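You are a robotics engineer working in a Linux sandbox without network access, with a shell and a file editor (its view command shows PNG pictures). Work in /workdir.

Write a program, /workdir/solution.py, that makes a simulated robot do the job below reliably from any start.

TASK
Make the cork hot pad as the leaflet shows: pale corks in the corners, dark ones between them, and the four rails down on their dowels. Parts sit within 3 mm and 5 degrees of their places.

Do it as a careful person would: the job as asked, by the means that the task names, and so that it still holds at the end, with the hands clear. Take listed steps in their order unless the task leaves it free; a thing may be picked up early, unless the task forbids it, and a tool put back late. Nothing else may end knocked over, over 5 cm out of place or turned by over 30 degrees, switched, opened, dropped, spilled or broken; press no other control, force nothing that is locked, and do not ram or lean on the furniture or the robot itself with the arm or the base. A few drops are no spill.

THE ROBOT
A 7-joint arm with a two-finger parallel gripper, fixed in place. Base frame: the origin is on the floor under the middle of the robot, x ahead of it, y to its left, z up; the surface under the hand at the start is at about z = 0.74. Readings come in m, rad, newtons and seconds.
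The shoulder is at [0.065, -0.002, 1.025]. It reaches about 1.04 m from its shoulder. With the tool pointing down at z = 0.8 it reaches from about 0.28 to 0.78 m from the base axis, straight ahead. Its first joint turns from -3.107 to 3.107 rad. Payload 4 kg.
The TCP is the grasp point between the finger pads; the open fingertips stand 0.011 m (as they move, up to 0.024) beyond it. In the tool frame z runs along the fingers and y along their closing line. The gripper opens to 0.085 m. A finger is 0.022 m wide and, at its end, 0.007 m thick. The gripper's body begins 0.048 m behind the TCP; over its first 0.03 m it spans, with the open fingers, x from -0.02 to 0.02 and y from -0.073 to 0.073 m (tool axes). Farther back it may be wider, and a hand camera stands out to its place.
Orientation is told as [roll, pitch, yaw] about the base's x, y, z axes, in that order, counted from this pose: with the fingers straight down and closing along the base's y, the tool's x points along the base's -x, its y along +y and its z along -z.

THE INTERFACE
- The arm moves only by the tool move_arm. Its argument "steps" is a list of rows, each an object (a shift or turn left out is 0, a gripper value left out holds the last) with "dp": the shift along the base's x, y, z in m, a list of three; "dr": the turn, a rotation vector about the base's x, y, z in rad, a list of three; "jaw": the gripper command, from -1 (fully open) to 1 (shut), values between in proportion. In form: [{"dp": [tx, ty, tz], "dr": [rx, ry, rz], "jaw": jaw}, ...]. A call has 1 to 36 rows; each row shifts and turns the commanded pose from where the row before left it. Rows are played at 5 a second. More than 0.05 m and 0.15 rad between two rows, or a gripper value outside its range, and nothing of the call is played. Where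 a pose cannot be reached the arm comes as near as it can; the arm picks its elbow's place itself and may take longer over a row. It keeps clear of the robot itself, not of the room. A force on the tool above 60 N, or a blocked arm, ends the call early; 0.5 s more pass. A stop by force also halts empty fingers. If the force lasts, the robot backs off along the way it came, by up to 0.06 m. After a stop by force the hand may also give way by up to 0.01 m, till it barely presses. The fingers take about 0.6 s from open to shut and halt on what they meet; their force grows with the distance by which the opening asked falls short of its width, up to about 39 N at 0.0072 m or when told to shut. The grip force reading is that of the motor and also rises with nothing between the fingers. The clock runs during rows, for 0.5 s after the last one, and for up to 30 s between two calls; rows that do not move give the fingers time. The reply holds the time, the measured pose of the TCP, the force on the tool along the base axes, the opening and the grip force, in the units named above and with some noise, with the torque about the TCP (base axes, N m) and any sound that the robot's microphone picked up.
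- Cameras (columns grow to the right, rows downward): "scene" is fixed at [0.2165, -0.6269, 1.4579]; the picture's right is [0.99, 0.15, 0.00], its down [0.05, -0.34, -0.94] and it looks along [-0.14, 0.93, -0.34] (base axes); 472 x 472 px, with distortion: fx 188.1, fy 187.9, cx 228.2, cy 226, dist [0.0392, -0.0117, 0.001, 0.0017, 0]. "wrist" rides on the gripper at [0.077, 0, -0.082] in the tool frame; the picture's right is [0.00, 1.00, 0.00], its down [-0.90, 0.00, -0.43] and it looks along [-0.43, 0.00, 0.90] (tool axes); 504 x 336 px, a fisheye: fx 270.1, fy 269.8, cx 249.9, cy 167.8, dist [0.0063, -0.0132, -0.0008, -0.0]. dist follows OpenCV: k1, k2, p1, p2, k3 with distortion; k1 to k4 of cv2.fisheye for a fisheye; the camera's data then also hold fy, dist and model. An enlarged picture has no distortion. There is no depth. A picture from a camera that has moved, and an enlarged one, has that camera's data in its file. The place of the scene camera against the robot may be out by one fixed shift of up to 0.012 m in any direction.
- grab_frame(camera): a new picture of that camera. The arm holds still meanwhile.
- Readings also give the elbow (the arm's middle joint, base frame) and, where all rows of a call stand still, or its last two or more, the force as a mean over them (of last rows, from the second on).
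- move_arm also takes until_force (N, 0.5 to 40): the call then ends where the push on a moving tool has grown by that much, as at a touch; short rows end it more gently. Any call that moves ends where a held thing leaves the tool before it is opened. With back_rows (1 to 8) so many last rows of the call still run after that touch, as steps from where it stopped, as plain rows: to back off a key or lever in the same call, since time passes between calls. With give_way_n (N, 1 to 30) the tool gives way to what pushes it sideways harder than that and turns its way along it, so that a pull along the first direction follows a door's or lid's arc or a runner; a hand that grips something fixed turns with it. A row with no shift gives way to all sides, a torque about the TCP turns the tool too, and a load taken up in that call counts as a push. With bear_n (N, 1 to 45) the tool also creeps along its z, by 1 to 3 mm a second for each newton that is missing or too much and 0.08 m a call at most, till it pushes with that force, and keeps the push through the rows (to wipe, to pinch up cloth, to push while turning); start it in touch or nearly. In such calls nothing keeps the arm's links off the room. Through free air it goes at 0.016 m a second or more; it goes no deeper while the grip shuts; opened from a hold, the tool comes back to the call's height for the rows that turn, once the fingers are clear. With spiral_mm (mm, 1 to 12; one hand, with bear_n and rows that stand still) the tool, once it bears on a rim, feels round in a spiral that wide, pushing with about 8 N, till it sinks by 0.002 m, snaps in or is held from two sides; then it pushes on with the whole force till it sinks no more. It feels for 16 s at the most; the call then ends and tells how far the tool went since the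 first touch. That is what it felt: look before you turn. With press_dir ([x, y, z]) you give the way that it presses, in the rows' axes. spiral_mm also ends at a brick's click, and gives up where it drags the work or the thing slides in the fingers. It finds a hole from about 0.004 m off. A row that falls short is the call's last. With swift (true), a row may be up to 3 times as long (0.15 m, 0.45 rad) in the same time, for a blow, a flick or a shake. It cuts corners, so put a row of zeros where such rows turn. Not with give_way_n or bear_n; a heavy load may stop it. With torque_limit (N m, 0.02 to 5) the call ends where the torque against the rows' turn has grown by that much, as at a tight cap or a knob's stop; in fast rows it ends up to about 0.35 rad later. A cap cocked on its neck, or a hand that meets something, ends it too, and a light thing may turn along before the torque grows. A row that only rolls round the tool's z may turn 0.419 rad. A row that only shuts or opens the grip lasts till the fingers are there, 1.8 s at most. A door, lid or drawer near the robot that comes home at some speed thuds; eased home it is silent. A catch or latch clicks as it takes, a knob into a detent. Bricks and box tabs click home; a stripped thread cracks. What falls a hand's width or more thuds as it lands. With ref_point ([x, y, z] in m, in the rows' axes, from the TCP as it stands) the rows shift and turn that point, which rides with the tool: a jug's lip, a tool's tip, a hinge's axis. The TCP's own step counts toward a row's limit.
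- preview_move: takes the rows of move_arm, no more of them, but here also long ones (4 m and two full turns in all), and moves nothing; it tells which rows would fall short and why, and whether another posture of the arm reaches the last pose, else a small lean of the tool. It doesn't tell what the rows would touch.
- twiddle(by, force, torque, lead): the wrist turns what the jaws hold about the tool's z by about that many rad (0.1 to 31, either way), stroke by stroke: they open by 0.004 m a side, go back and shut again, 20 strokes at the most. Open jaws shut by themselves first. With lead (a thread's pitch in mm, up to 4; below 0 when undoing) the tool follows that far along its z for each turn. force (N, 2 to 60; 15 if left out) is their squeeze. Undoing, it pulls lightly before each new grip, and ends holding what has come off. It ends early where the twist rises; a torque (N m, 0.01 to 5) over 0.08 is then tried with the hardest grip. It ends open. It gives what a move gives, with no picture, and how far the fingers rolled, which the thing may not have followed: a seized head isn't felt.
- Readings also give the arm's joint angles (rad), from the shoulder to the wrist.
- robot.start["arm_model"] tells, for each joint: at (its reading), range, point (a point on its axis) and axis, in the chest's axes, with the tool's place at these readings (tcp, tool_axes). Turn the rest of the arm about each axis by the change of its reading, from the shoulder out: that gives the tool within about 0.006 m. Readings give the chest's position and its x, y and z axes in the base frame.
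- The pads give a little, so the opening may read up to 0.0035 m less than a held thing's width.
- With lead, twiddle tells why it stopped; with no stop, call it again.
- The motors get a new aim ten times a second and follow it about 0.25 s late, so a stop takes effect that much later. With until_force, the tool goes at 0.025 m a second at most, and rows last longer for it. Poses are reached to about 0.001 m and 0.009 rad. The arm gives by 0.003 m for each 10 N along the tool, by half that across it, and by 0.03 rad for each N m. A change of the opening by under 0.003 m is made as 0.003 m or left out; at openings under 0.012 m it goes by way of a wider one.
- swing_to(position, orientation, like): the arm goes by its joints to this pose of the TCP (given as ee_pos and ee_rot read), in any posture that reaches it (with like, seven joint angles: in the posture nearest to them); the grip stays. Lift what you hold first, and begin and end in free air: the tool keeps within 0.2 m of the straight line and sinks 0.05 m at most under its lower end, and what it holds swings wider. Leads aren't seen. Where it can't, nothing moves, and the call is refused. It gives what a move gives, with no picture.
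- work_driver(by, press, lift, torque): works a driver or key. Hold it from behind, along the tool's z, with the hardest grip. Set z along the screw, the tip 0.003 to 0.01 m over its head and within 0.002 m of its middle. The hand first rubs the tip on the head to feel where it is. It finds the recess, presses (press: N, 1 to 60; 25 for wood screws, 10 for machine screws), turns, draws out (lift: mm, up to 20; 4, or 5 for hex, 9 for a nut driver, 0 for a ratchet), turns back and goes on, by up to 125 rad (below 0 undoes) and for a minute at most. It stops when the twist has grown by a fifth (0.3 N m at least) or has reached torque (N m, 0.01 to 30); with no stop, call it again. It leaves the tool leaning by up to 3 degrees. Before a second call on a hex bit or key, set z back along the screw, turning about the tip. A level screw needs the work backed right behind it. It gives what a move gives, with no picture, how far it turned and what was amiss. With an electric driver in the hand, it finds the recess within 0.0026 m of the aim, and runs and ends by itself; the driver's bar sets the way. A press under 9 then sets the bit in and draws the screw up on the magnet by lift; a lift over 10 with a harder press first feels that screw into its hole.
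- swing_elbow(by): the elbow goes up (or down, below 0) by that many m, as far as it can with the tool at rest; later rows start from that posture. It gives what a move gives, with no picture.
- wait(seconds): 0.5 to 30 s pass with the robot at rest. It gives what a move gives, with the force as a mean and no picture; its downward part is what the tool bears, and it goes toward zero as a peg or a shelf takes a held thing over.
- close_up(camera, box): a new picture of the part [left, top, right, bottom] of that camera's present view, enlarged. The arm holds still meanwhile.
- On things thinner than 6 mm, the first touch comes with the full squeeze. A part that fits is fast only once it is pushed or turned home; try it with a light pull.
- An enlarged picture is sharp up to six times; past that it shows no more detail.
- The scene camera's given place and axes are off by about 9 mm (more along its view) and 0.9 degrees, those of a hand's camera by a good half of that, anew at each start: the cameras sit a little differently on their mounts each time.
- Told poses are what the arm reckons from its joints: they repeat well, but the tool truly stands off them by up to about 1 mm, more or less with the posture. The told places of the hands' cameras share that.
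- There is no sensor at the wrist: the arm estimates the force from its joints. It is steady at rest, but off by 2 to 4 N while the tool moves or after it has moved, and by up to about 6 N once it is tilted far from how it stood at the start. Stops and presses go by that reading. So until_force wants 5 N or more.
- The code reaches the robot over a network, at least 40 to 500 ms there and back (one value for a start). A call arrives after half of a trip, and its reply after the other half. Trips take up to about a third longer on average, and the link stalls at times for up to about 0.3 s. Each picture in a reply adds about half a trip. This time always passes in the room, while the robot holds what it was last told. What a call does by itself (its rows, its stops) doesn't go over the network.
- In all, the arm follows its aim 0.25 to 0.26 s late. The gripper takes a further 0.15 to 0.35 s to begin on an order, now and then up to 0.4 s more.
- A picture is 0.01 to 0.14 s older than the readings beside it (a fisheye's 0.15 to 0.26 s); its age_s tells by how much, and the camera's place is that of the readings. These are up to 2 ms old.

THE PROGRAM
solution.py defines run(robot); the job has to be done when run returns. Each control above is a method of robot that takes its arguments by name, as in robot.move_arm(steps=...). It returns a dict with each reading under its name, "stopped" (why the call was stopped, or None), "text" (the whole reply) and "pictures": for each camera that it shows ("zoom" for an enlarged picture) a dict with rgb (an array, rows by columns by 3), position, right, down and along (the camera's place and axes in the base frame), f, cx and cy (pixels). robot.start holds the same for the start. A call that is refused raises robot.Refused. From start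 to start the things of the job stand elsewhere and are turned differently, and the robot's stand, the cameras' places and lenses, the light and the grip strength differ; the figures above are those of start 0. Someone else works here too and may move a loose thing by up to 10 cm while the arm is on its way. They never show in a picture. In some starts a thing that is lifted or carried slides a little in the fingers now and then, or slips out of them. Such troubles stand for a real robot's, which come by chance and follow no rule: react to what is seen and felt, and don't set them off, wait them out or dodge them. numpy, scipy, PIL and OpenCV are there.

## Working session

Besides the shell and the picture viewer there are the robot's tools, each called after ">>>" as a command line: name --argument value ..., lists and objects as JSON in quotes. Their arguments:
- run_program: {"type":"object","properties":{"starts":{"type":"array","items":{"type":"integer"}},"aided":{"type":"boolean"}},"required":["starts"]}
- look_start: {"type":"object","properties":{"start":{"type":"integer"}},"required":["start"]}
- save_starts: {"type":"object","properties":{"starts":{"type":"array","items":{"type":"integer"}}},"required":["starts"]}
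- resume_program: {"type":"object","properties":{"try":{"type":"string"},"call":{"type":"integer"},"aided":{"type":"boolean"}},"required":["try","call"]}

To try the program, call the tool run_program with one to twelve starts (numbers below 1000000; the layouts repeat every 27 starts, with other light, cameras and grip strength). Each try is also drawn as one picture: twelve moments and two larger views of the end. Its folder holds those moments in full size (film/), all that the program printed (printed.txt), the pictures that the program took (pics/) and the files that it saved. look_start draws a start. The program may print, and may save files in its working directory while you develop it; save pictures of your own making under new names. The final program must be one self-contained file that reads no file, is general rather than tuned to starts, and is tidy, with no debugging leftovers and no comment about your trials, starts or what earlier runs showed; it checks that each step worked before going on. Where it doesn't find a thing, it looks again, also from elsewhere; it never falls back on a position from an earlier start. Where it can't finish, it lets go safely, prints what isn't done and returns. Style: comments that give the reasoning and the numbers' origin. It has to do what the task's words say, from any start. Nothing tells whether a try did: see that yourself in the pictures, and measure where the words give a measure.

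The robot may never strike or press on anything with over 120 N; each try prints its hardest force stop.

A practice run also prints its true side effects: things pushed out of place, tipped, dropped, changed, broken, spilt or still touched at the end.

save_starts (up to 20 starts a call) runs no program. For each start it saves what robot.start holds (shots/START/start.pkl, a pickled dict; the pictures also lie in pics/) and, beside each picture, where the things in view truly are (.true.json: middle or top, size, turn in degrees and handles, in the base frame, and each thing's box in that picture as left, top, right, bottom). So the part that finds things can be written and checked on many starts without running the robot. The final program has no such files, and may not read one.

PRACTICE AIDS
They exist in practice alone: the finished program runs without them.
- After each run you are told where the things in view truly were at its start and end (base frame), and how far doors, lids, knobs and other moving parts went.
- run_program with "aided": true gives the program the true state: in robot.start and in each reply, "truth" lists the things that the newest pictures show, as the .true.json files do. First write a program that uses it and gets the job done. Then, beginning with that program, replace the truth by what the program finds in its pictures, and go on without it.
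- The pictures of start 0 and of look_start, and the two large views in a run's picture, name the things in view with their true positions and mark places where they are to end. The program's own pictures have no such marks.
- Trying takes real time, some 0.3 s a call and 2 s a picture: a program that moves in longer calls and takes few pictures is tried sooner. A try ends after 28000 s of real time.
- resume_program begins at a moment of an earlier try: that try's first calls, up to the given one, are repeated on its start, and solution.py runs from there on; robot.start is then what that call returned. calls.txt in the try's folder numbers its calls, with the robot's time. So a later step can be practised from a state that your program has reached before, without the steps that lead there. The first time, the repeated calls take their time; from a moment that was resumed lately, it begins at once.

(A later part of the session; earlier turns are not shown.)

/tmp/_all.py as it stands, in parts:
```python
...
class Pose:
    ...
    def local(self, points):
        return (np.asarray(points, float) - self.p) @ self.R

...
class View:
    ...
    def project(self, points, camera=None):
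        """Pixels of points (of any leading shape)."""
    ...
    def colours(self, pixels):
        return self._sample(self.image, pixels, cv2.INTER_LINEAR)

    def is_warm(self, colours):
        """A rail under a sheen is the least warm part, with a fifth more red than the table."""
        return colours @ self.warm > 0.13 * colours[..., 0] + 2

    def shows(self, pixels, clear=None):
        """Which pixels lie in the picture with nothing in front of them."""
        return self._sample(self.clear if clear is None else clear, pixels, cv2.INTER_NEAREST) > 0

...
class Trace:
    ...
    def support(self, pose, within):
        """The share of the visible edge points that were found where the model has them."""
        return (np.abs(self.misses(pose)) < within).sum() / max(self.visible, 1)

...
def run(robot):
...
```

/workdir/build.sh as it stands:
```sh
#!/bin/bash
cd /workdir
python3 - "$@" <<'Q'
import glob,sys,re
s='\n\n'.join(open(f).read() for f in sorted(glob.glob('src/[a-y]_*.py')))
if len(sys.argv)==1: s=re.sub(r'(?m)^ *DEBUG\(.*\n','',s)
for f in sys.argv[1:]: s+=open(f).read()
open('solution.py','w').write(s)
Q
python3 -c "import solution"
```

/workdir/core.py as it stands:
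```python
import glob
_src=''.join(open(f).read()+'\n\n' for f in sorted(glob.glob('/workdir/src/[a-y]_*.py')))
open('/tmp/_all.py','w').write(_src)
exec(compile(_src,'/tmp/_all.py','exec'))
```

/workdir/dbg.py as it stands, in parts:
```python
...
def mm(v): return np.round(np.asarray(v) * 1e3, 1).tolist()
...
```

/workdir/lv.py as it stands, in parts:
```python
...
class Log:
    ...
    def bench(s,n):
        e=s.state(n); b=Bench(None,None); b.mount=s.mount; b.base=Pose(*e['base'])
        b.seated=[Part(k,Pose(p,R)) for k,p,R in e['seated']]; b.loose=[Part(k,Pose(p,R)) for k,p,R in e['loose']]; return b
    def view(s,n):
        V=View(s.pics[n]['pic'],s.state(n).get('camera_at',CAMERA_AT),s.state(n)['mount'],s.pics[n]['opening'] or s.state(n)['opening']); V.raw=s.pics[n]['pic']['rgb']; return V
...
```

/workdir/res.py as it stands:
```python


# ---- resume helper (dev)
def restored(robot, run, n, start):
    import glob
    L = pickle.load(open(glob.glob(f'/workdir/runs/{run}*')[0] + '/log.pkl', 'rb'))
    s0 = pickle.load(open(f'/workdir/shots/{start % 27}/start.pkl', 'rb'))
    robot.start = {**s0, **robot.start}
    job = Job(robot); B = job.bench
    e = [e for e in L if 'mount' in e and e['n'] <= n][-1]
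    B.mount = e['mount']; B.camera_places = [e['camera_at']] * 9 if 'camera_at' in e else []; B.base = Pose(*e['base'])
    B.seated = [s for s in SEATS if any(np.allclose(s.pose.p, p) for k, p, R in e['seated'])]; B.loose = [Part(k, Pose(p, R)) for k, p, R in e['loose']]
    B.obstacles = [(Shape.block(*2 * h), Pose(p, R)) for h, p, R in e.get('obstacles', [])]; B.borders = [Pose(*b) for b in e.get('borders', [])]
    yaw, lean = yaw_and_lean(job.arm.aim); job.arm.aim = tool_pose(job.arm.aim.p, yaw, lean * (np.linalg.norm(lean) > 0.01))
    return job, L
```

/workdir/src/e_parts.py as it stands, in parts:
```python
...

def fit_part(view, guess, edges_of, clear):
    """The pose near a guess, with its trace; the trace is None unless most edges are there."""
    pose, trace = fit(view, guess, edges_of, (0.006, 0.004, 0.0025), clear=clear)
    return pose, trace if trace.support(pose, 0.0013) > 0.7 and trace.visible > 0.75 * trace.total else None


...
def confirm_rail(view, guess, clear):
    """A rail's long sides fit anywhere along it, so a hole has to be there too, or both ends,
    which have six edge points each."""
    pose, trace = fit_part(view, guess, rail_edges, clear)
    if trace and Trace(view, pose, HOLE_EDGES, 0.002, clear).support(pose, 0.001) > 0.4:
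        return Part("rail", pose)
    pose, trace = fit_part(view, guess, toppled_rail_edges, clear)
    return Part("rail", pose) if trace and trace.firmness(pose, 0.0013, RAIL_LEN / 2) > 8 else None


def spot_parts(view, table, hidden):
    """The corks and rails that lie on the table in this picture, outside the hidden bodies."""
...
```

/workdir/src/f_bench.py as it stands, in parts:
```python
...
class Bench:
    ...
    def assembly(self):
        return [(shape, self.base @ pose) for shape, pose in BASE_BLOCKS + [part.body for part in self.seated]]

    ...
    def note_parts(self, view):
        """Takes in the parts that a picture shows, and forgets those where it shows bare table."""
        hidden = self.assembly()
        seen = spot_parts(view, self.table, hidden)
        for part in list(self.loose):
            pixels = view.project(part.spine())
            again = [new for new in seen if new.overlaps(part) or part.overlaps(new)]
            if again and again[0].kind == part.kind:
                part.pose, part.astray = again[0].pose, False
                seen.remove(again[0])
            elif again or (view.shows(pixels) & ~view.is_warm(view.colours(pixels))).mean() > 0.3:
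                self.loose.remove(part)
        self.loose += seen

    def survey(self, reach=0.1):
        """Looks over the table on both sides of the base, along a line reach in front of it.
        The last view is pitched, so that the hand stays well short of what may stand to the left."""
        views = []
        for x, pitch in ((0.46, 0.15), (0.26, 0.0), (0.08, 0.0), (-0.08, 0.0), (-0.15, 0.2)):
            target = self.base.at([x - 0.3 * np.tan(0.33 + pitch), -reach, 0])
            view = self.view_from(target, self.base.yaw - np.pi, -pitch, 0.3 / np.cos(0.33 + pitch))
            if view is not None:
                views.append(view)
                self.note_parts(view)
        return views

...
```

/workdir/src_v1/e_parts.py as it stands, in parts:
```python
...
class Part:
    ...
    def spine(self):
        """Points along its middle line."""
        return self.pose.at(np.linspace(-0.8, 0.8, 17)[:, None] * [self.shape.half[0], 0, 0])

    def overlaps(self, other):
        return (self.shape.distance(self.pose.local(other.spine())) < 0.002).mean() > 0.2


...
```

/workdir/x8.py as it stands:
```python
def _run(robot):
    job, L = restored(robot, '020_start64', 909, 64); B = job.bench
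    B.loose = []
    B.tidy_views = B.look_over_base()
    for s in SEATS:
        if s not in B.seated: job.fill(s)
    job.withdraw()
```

```bash
cd /workdir; python3 - <<'Q'
p='src/f_bench.py'; s=open(p).read()
old=s[s.index('        hidden = self.assembly()\n'):s.index('    def survey(')]
new='''        seen = spot_parts(view, self.table, self.assembly())
        for part in list(self.loose):
            pixels = view.project(part.spine())
            gone = (view.shows(pixels) & ~view.is_warm(view.colours(pixels))).mean() > 0.3
            again = [new for new in seen if new.overlaps(part) or part.overlaps(new)]
            if again and again[0].kind == part.kind:
                part.pose, part.astray = again[0].pose, False
                seen.remove(again[0])
            elif part.kind == "rail" and not gone:
                # The end of a rail that is only partly in sight may pass for a dark cork.
                seen = [new for new in seen if new not in again]
            elif again or gone:
                self.loose.remove(part)
        self.loose += seen

'''
s=s.replace(old,new); open(p,'w').write(s)
p='src/e_parts.py'; s=open(p).read()
s=s.replace('def fit_part(view, guess, edges_of, clear):','def fit_part(view, guess, edges_of, clear, within=0.0013):').replace('trace.support(pose, 0.0013) > 0.7 and trace.visible','trace.support(pose, within) > 0.7 and trace.visible')
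s=s.replace('fit_part(view, guess, toppled_rail_edges, clear)','fit_part(view, guess, toppled_rail_edges, clear, 0.002)')
open(p,'w').write(s)
Q
cat > t31.py <<'Q'
from lv import *
import core
from multiprocessing import Pool
def one(run):
    cv2.setNumThreads(1); L=Log(run); n0=L.first['n']; T=None; out=[]; tot=0
    ns=[n for n in sorted(L.pics) if n>12][::3][:45]
    T=[np.array(x['centre']) for x in L.pics[min(L.pics)+2 if min(L.pics)+2 in L.pics else min(L.pics)]['truth'] or [] if 'rail' in x['name']]
    for n in ns:
        V=L.view(n); b=L.bench(n); T=[np.array(x['centre']) for x in L.pics[n]['truth'] or [] if 'rail' in x['name']]
        if V.raw is None or (L.pics[n]['opening'] or 1)<.02: continue
        for p in spot_parts(V,b.table,b.assembly()):
            if p.kind=='rail':
                tot+=1; d=min([np.linalg.norm((t-p.pose.p)[:2]) for t in T],default=1)
                if d>.003: out.append((n,round(d*1e3),mm(b.base.local(p.pose.p))))
    return run,tot,out
if __name__=='__main__':
    for r in Pool(4).map(one,['020_start61','020_start64','020_start89','019_start89']): print(*r)
Q
nproc; time python3 t31.py; ./build.sh dbg.py res.py x8.py
```

```text
2
020_start61 13 []
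020_start64 45 []
020_start89 23 []
019_start89 26 []
real	1m22.445s
user	2m33.830s
sys	0m0.843s
```

>>> resume_program --try "020_start64" --call 909 --aided true

```text
start 64: the program ran to its end; ended at 1701 s after 110 calls; force stops 0; side effects: none; picture: runs/023_start64/film.png
truly, at the start (base frame, m): hot pad base middle [0.494, 0.326, 0.754], turned -42.0 degrees; frame rail middle [0.377, 0.223, 0.748], turned -55.0 degrees; frame rail middle [0.351, 0.143, 0.748], turned -37.0 degrees; frame rail middle [0.218, 0.606, 0.748], turned 32.0 degrees; frame rail middle [0.713, 0.091, 0.748], turned 31.0 degrees; pale wine cork middle [0.696, 0.268, 0.751], turned -92.0 degrees; pale wine cork middle [0.298, 0.397, 0.751], turned -41.0 degrees; pale wine cork middle [0.387, 0.599, 0.751], turned -57.0 degrees; pale wine cork middle [0.508, 0.012, 0.751], turned -31.0 degrees; pale wine cork middle [0.201, 0.336, 0.751], turned -13.0 degrees; pale wine cork middle [0.228, 0.257, 0.751], turned -37.0 degrees; pale wine cork middle [0.432, 0.478, 0.751], turned -52.0 degrees; pale wine cork middle [0.564, 0.162, 0.751], turned -64.0 degrees; dark wine cork middle [0.747, 0.226, 0.751], turned -28.0 degrees; dark wine cork middle [0.347, 0.445, 0.751], turned -36.0 degrees; dark wine cork middle [0.169, 0.405, 0.751], turned -81.0 degrees
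truly, at the end (base frame, m): hot pad base middle [0.491, 0.329, 0.754], turned -42.0 degrees; frame rail middle [0.419, 0.381, 0.758], turned -132.0 degrees; frame rail middle [0.543, 0.401, 0.758], turned -42.0 degrees; frame rail middle [0.563, 0.276, 0.758], turned 48.0 degrees; frame rail middle [0.439, 0.257, 0.758], turned -42.0 degrees; pale wine cork middle [0.556, 0.323, 0.761], turned -42.0 degrees; pale wine cork middle [0.505, 0.265, 0.761], turned -42.0 degrees; pale wine cork middle [0.478, 0.392, 0.761], turned -42.0 degrees; pale wine cork middle [0.573, 0.341, 0.761], turned -42.0 degrees; pale wine cork middle [0.486, 0.247, 0.761], turned -42.0 degrees; pale wine cork middle [0.427, 0.334, 0.761], turned -42.0 degrees; pale wine cork middle [0.496, 0.411, 0.761], turned -42.0 degrees; pale wine cork middle [0.409, 0.316, 0.761], turned -42.0 degrees; dark wine cork middle [0.536, 0.36, 0.761], turned 48.0 degrees; dark wine cork middle [0.52, 0.303, 0.761], turned 49.0 degrees; dark wine cork middle [0.447, 0.299, 0.761], turned -132.0 degrees
```

```bash
cd /workdir; awk '$1>70' runs/023_start64/log.txt | grep -v " track " | cut -c1-150 | head -30; python3 - <<'Q'
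from lv import *
L=Log('023_start64')
for n in sorted(L.pics)[-9:]: print(n,[(x['centre'][2],x['tilt']) for x in L.pics[n]['truth'] if 'rail' in x['name']])
Q
```

```text
72 t1650.2 down [-88.5, -9.0, 18.0] tip 30.6 lean 0.0 err [-0.3, -0.7, -0.7] F [ 1.93 -3.62  2.99] open 18.1
78 t1658.5 stop move_arm stopped in row 9: the force on the tool changed by as much as was asked; the commanded pose now lies on the row's line, as fa
78 t1658.5 touched 0.2 8.0 F [ 1.2 -4.2  2. ]
85 t1667.1 side 0 0
88 t1673.2 gripped rail [-208.0, -7.3, 8.0] w 18.0 lean 0.0 play 16.0 open 18.1 F [-0.35 -2.89  1.47] err [0.1, 0.4, -0.0]
89 t1673.2 mark 0.5 [0.3, 0.0, 0.2]
92 t1678.1 hover True [489.7, 329.8, 739.1] -41.81
94 t1679.7 slid 0.0
97 t1684.2 down [88.5, 9.0, 18.0] tip 32.0 lean 0.0 err [0.2, -0.6, 0.3] F [-2.2  -5.95  6.67] open 18.1
103 t1693.1 stop move_arm stopped in row 9: the force on the tool changed by as much as was asked; the commanded pose now lies on the row's line, as f
103 t1693.1 touched 0.3 8.0 F [-0.9 -2.5  5.5]
69 [(0.781, 0), (0.758, 0), (0.748, 0), (0.758, 0)]
81 [(0.758, 0), (0.758, 0), (0.748, 0), (0.758, 0)]
83 [(0.758, 0), (0.758, 0), (0.748, 0), (0.758, 0)]
85 [(0.758, 0), (0.758, 0), (0.748, 0), (0.758, 0)]
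89 [(0.758, 0), (0.758, 0), (0.748, 0), (0.758, 0)]
92 [(0.758, 0), (0.758, 0), (0.798, 0), (0.758, 0)]
94 [(0.758, 0), (0.758, 0), (0.781, 0), (0.758, 0)]
106 [(0.758, 0), (0.758, 0), (0.758, 0), (0.758, 0)]
108 [(0.758, 0), (0.758, 0), (0.758, 0), (0.758, 0)]
```

```bash
cd /workdir; awk '$1<=70' runs/023_start64/log.txt | grep -vE " track |stop" | cut -c1-150 | head -30
```

```text
16 t1566.1 side 32 0
19 t1572.3 gripped rail [-49.6, 139.4, 8.0] w 18.0 lean 0.0 play 16.0 open 18.1 F [ 1.35 -1.64  4.04] err [0.2, -0.3, 0.6]
20 t1572.3 mark -0.4 [0.4, -0.0, 0.6]
23 t1575.5 hover True [490.9, 329.2, 739.1] -41.78
25 t1577.1 slid 0.1
28 t1581.7 down [-9.0, 88.5, 18.0] tip 32.6 lean 0.0 err [0.7, -0.4, 0.5] F [ 1.18 -3.06  5.9 ] open 18.1
34 t1590.2 touched -0.1 8.0 F [ 0.2 -3.   5.6]
41 t1600.9 side 0 0
44 t1607.0 gripped rail [-189.8, -27.7, 8.0] w 18.0 lean 0.0 play 16.0 open 16.0 F [-0.54 -1.25  3.53] err [0.5, 0.1, -0.1]
45 t1607.0 mark 4.3 [0.7, -0.0, -0.0]
48 t1614.4 laid [0.7, -0.2, 0.7] (True, array([-0.7, -3.5,  1.4]))
50 t1618.0 shifted rail [-189.8, -27.7, 8.0] w 18.0 lean 0.0 play 16.0 open 20.0 F [-1.  -4.4  2.8] err [-14.1, 3.0, 40.1]
54 t1624.3 change rail 0.22 [-206.7, -11.3, 8.0] 11 0
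60 t1633.2 side 31 0
63 t1639.3 gripped rail [-14.0, -155.2, 8.0] w 18.0 lean 0.0 play 16.0 open 18.1 F [ 1.78 -2.58  3.4 ] err [-0.3, 0.0, 0.1]
64 t1639.3 mark -0.5 [-0.8, -0.0, -0.2]
67 t1644.1 hover True [489.8, 329.6, 739.1] -41.81
69 t1645.7 slid 0.0
```

```bash
cd /workdir; ./build.sh dbg.py inj.py; rm -rf src_v4; cp -r src src_v4
```

```text
(no output)
```

>>> run_program --starts '[16,25,61,89]' --aided true

```text
start 16: the program ran to its end; ended at 1206 s after 741 calls; force stops 0; side effects: none; picture: runs/024_start16/film.png
truly, at the start (base frame, m): hot pad base middle [0.488, 0.431, 0.754], turned -42.0 degrees; frame rail middle [0.408, 0.319, 0.748], turned -40.0 degrees; frame rail middle [0.369, 0.258, 0.748], turned -47.0 degrees; frame rail middle [0.183, 0.591, 0.748], turned 62.0 degrees; frame rail middle [0.819, 0.233, 0.748], turned 21.0 degrees; pale wine cork middle [0.669, 0.278, 0.751], turned -40.0 degrees; pale wine cork middle [0.322, 0.507, 0.751], turned -44.0 degrees; pale wine cork middle [0.34, 0.676, 0.751], turned -10.0 degrees; pale wine cork middle [0.691, 0.17, 0.751], turned -51.0 degrees; pale wine cork middle [0.204, 0.472, 0.751], turned -67.0 degrees; pale wine cork middle [0.275, 0.431, 0.751], turned -61.0 degrees; pale wine cork middle [0.404, 0.599, 0.751], turned -29.0 degrees; pale wine cork middle [0.575, 0.257, 0.751], turned -50.0 degrees; dark wine cork middle [0.731, 0.285, 0.751], turned -44.0 degrees; dark wine cork middle [0.388, 0.538, 0.751], turned -36.0 degrees; dark wine cork middle [0.237, 0.394, 0.751], turned -46.0 degrees
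truly, at the end (base frame, m): hot pad base middle [0.487, 0.43, 0.754], turned -42.0 degrees; frame rail middle [0.435, 0.358, 0.758], turned -42.0 degrees; frame rail middle [0.54, 0.502, 0.758], turned -42.0 degrees; frame rail middle [0.416, 0.483, 0.758], turned 48.0 degrees; frame rail middle [0.559, 0.378, 0.758], turned 48.0 degrees; pale wine cork middle [0.405, 0.418, 0.761], turned -42.0 degrees; pale wine cork middle [0.5, 0.366, 0.761], turned -42.0 degrees; pale wine cork middle [0.483, 0.348, 0.761], turned -42.0 degrees; pale wine cork middle [0.569, 0.444, 0.761], turned -41.0 degrees; pale wine cork middle [0.423, 0.436, 0.761], turned -42.0 degrees; pale wine cork middle [0.493, 0.512, 0.761], turned -42.0 degrees; pale wine cork middle [0.552, 0.424, 0.761], turned -42.0 degrees; pale wine cork middle [0.475, 0.494, 0.761], turned -42.0 degrees; dark wine cork middle [0.512, 0.477, 0.761], turned -132.0 degrees; dark wine cork middle [0.535, 0.386, 0.761], turned 48.0 degrees; dark wine cork middle [0.516, 0.404, 0.761], turned -132.0 degrees
The hot pad is assembled.

start 25: the program ran to its end; ended at 1398 s after 871 calls; force stops 0; side effects: none; picture: runs/024_start25/film.png
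truly, at the start (base frame, m): hot pad base middle [0.561, 0.392, 0.754], turned -46.0 degrees; frame rail middle [0.448, 0.285, 0.748], turned -46.0 degrees; frame rail middle [0.317, 0.335, 0.748], turned -45.0 degrees; frame rail middle [0.322, 0.69, 0.748], turned 51.0 degrees; frame rail middle [0.788, 0.144, 0.748], turned 48.0 degrees; pale wine cork middle [0.736, 0.204, 0.751], turned -77.0 degrees; pale wine cork middle [0.381, 0.485, 0.751], turned -70.0 degrees; pale wine cork middle [0.387, 0.629, 0.751], turned -37.0 degrees; pale wine cork middle [0.518, 0.141, 0.751], turned -27.0 degrees; pale wine cork middle [0.326, 0.532, 0.751], turned -37.0 degrees; pale wine cork middle [0.335, 0.439, 0.751], turned -7.0 degrees; pale wine cork middle [0.522, 0.551, 0.751], turned -55.0 degrees; pale wine cork middle [0.619, 0.224, 0.751], turned -40.0 degrees; dark wine cork middle [0.782, 0.26, 0.751], turned -71.0 degrees; dark wine cork middle [0.478, 0.511, 0.751], turned -33.0 degrees; dark wine cork middle [0.219, 0.455, 0.751], turned 56.0 degrees
truly, at the end (base frame, m): hot pad base middle [0.553, 0.386, 0.754], turned -46.0 degrees; frame rail middle [0.496, 0.318, 0.758], turned -46.0 degrees; frame rail middle [0.611, 0.454, 0.758], turned -46.0 degrees; frame rail middle [0.622, 0.329, 0.758], turned 44.0 degrees; frame rail middle [0.485, 0.443, 0.758], turned 44.0 degrees; pale wine cork middle [0.47, 0.379, 0.761], turned -46.0 degrees; pale wine cork middle [0.564, 0.467, 0.761], turned -46.0 degrees; pale wine cork middle [0.545, 0.45, 0.761], turned -46.0 degrees; pale wine cork middle [0.544, 0.304, 0.761], turned 134.0 degrees; pale wine cork middle [0.636, 0.394, 0.761], turned -46.0 degrees; pale wine cork middle [0.617, 0.375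, 0.761], turned -46.0 degrees; pale wine cork middle [0.562, 0.32, 0.761], turned -46.0 degrees; pale wine cork middle [0.491, 0.395, 0.761], turned -46.0 degrees; dark wine cork middle [0.597, 0.339, 0.761], turned -136.0 degrees; dark wine cork middle [0.526, 0.414, 0.761], turned 44.0 degrees; dark wine cork middle [0.581, 0.431, 0.761], turned 44.0 degrees
The hot pad is assembled.

start 61: the program ran to its end; ended at 1277 s after 813 calls; force stops 0; side effects: none; picture: runs/024_start61/film.png
truly, at the start (base frame, m): hot pad base middle [0.528, 0.463, 0.754], turned -43.0 degrees; frame rail middle [0.427, 0.366, 0.748], turned -38.0 degrees; frame rail middle [0.363, 0.28, 0.748], turned -63.0 degrees; frame rail middle [0.173, 0.576, 0.748], turned 23.0 degrees; frame rail middle [0.677, 0.126, 0.748], turned 24.0 degrees; pale wine cork middle [0.696, 0.432, 0.751], turned -45.0 degrees; pale wine cork middle [0.366, 0.513, 0.751], turned -43.0 degrees; pale wine cork middle [0.417, 0.702, 0.751], turned -30.0 degrees; pale wine cork middle [0.489, 0.164, 0.751], turned -11.0 degrees; pale wine cork middle [0.299, 0.549, 0.751], turned -156.0 degrees; pale wine cork middle [0.269, 0.414, 0.751], turned -41.0 degrees; pale wine cork middle [0.442, 0.632, 0.751], turned -54.0 degrees; pale wine cork middle [0.587, 0.278, 0.751], turned -63.0 degrees; dark wine cork middle [0.74, 0.307, 0.751], turned -32.0 degrees; dark wine cork middle [0.397, 0.565, 0.751], turned -68.0 degrees; dark wine cork middle [0.2, 0.418, 0.751], turned -52.0 degrees
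truly, at the end (base frame, m): hot pad base middle [0.504, 0.437, 0.754], turned -44.0 degrees; frame rail middle [0.449, 0.367, 0.758], turned -44.0 degrees; frame rail middle [0.434, 0.492, 0.758], turned 46.0 degrees; frame rail middle [0.559, 0.507, 0.758], turned -44.0 degrees; frame rail middle [0.574, 0.382, 0.758], turned 46.0 degrees; pale wine cork middle [0.423, 0.426, 0.761], turned -44.0 degrees; pale wine cork middle [0.497, 0.354, 0.761], turned -44.0 degrees; pale wine cork middle [0.585, 0.448, 0.761], turned -44.0 degrees; pale wine cork middle [0.44, 0.445, 0.761], turned -44.0 degrees; pale wine cork middle [0.513, 0.519, 0.761], turned 136.0 degrees; pale wine cork middle [0.515, 0.373, 0.761], turned -44.0 degrees; pale wine cork middle [0.568, 0.429, 0.761], turned -44.0 degrees; pale wine cork middle [0.494, 0.501, 0.761], turned -44.0 degrees; dark wine cork middle [0.531, 0.485, 0.761], turned 46.0 degrees; dark wine cork middle [0.477, 0.465, 0.761], turned -134.0 degrees; dark wine cork middle [0.459, 0.482, 0.761], turned -134.0 degrees
The hot pad is assembled.

start 89: the program ran to its end; ended at 1609 s after 923 calls; force stops 0; side effects: none; picture: runs/024_start89/film.png
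truly, at the start (base frame, m): hot pad base middle [0.424, 0.439, 0.754], turned -37.0 degrees; frame rail middle [0.313, 0.341, 0.748], turned -39.0 degrees; frame rail middle [0.299, 0.278, 0.748], turned -51.0 degrees; frame rail middle [0.171, 0.624, 0.748], turned 34.0 degrees; frame rail middle [0.739, 0.254, 0.748], turned 75.0 degrees; pale wine cork middle [0.605, 0.258, 0.751], turned -48.0 degrees; pale wine cork middle [0.268, 0.493, 0.751], turned -49.0 degrees; pale wine cork middle [0.314, 0.714, 0.751], turned -31.0 degrees; pale wine cork middle [0.474, 0.134, 0.751], turned -44.0 degrees; pale wine cork middle [0.201, 0.561, 0.751], turned 88.0 degrees; pale wine cork middle [0.229, 0.466, 0.751], turned -36.0 degrees; pale wine cork middle [0.369, 0.661, 0.751], turned 37.0 degrees; pale wine cork middle [0.503, 0.278, 0.751], turned -53.0 degrees; dark wine cork middle [0.7, 0.38, 0.751], turned -124.0 degrees; dark wine cork middle [0.296, 0.537, 0.751], turned -34.0 degrees; dark wine cork middle [0.144, 0.411, 0.751], turned -41.0 degrees
truly, at the end (base frame, m): hot pad base middle [0.425, 0.438, 0.754], turned -37.0 degrees; frame rail middle [0.349, 0.484, 0.758], turned -127.0 degrees; frame rail middle [0.38, 0.362, 0.758], turned -37.0 degrees; frame rail middle [0.471, 0.515, 0.758], turned -37.0 degrees; frame rail middle [0.502, 0.393, 0.758], turned 53.0 degrees; pale wine cork middle [0.429, 0.354, 0.761], turned -37.0 degrees; pale wine cork middle [0.422, 0.52, 0.761], turned -37.0 degrees; pale wine cork middle [0.504, 0.459, 0.761], turned -37.0 degrees; pale wine cork middle [0.489, 0.438, 0.761], turned -37.0 degrees; pale wine cork middle [0.345, 0.416, 0.761], turned 143.0 degrees; pale wine cork middle [0.408, 0.5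, 0.761], turned -37.0 degrees; pale wine cork middle [0.443, 0.376, 0.761], turned -37.0 degrees; pale wine cork middle [0.361, 0.437, 0.761], turned -36.0 degrees; dark wine cork middle [0.466, 0.472, 0.761], turned -127.0 degrees; dark wine cork middle [0.394, 0.462, 0.761], turned 53.0 degrees; dark wine cork middle [0.373, 0.477, 0.761], turned -127.0 degrees
The hot pad is assembled.
```

```bash
cd /workdir; python3 ij.py 024 | sed -E 's/ \| [0-9]+:chg (-|0\.[0-3])[^|]*//g' | cut -c1-420
```

```text
== runs/024_start16 
54 INJ pale
173 INJ pale | 179:chg 0.93 [53,83,33] 17 -32 | shifted
268 INJ dark | 274:chg 0.93 [-6,-71,30] 83 -5 | mf23.0 | shifted
321 INJ dark | 327:chg 0.95 [148,67,10] 102 0
380 INJ dark | 386:chg 0.93 [9,67,27] 100 17 | mf21.0 | 392:FAIL dark [9,67,27] 45.0 16.0 61.2 4 | 397:chg 0.91 [9,62,26] 100 14 | mf16.7 | shifted
504 INJ dark | 510:chg 0.79 [-48,23,40] 93 3 | shifted| shifted
== runs/024_start25 
74 INJ pale | 80:chg 0.83 [-35,-91,26] 136 27 | 86:FAIL pale [-35,-91,26] 45.0 16.0 61.1 0 | 91:chg 0.74 [-35,-98,22] 114 28 | 97:FAIL pale [-35,-98,22] 45.0 16.0 61.6 1 | 102:chg 0.75 [-35,-98,23] 118 30 | 108:FAIL pale [-35,-98,23] 45.0 16.0 61.6 -0 | 113:chg 0.77 [-36,-98,23] 116 30 | shifted | 127:chg 0.4 [0,0,38] 47 0
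160 INJ pale | 166:chg 0.9 [59,-23,30] -178 0 | mf20.4 | shifted
213 INJ pale | 219:chg 0.89 [36,-42,27] 16 -17 | mf21.4 | shifted
440 INJ dark | 446:chg 0.99 [86,-95,20] 60 0 | shifted
533 INJ dark | 539:chg 0.98 [-187,-23,10] 123 0 | 621:drawn | shifted
671 INJ rail | 677:chg 0.74 [22,32,39] 86 0 | shifted| shifted
740 INJ rail | 746:chg 0.7 [-29,-67,38] 90 6 | shifted
== runs/024_start61 
51 INJ pale | 57:chg 0.98 [2,-15,38] 0 0 | shifted
106 INJ pale | 112:chg 0.93 [13,13,38] -179 0 | shifted
179 INJ pale | 185:chg 0.99 [-110,-113,10] 164 0
319 INJ dark | 325:chg 0.91 [186,-135,10] 76 0 | shifted
374 INJ dark| 553:drawn
567 INJ rail | 573:chg 0.91 [-90,-26,32] 8 14 | shifted| 598:drawn
636 STOP move_arm stopped in row 7: the held thing left the tool; the commanded pose is now the mea
637 SLIP | 642:chg 0.68 [233,-84,8] 79 0 | shifted| shifted | 677:chg 0.76 [-167,-54,13] 15 4
== runs/024_start89 
133 INJ pale | 139:chg 0.71 [-60,46,40] 13 -5 | shifted
165 STOP move_arm stopped in row 16: the held thing left the tool; the commanded pose is now the me
166 SLIP | 171:chg 0.9 [60,47,27] -179 -11 | mf16.5 | shifted
198 INJ pale | 204:chg 0.84 [-18,42,37] 10 -19 | shifted
251 INJ pale | 257:chg 0.96 [4,-4,38] -179 0 | shifted
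364 INJ dark | 370:chg 0.7 [16,-113,10] 16 0 | shifted
419 INJ dark | 425:chg 0.85 [-14,-17,38] 79 0 | shifted
472 INJ dark | 478:chg 0.68 [-82,-120,10] 178 0
552 INJ dark | 558:chg 0.94 [13,-5,38] 62 0 | shifted| shifted
615 INJ dark | 621:chg 0.86 [60,-40,41] 91 0 | shifted
723 INJ rail | 729:chg 0.94 [92,-76,35] 144 9 | shifted| shifted
792 INJ rail | 798:chg 0.87 [49,16,39] 96 0 | shifted
```

```bash
cd /workdir; ./build.sh dbg.py; ls runs/024_start16 runs/024_start16/film; cat t22.py
```

```text
runs/024_start16:
calls.txt
film
film.png
log.pkl
log.txt
pics
printed.txt
solution.py

runs/024_start16/film:
00_0s.png
01_39s.png
02_92s.png
03_132s.png
04_188s.png
05_299s.png
06_414s.png
07_630s.png
08_744s.png
09_875s.png
10_1080s.png
11_1206s.png
from lv import *
import sys
ims=[]
for run in sys.argv[1:]:
    L=Log(run); e=[e for e in L.L if e['tag']=='surveyed'][0]; b=Pose(*e['base'])
    ns=[n for n in L.pics if n<e['n']][-14:]
    xs=np.arange(-.5,.65,.0025); ys=np.arange(.5,-.33,-.0025)
    G=b.at(np.stack(np.meshgrid(xs,ys,[0.]),-1)[:,:,0]); best=np.full(G.shape[:2],9.); im=np.zeros(G.shape,np.uint8); bare=np.zeros(G.shape[:2],bool)
    for n in ns:
        V=L.view(n); V.camera=V.told.nudged(e['mount']); px=V.project(G); c=V.colours(px); sh=V.shows(px)
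        s=np.linalg.norm((G-V.camera.p)[...,:2],axis=-1)/(V.camera.p[2]-b.p[2]); m=sh&(s<best); im[m]=c[m]; best[m]=s[m]
        bare|=sh&~V.is_warm(c)&(c[...,2]>50)
    im=im[...,::-1].copy(); cs,_=cv2.findContours(bare.astype(np.uint8),cv2.RETR_LIST,cv2.CHAIN_APPROX_NONE); cv2.drawContours(im,cs,-1,(0,255,0),1)
    ims.append(cv2.putText(im,run,(3,14),0,.5,(0,255,255)))
tile(ims,3)
```

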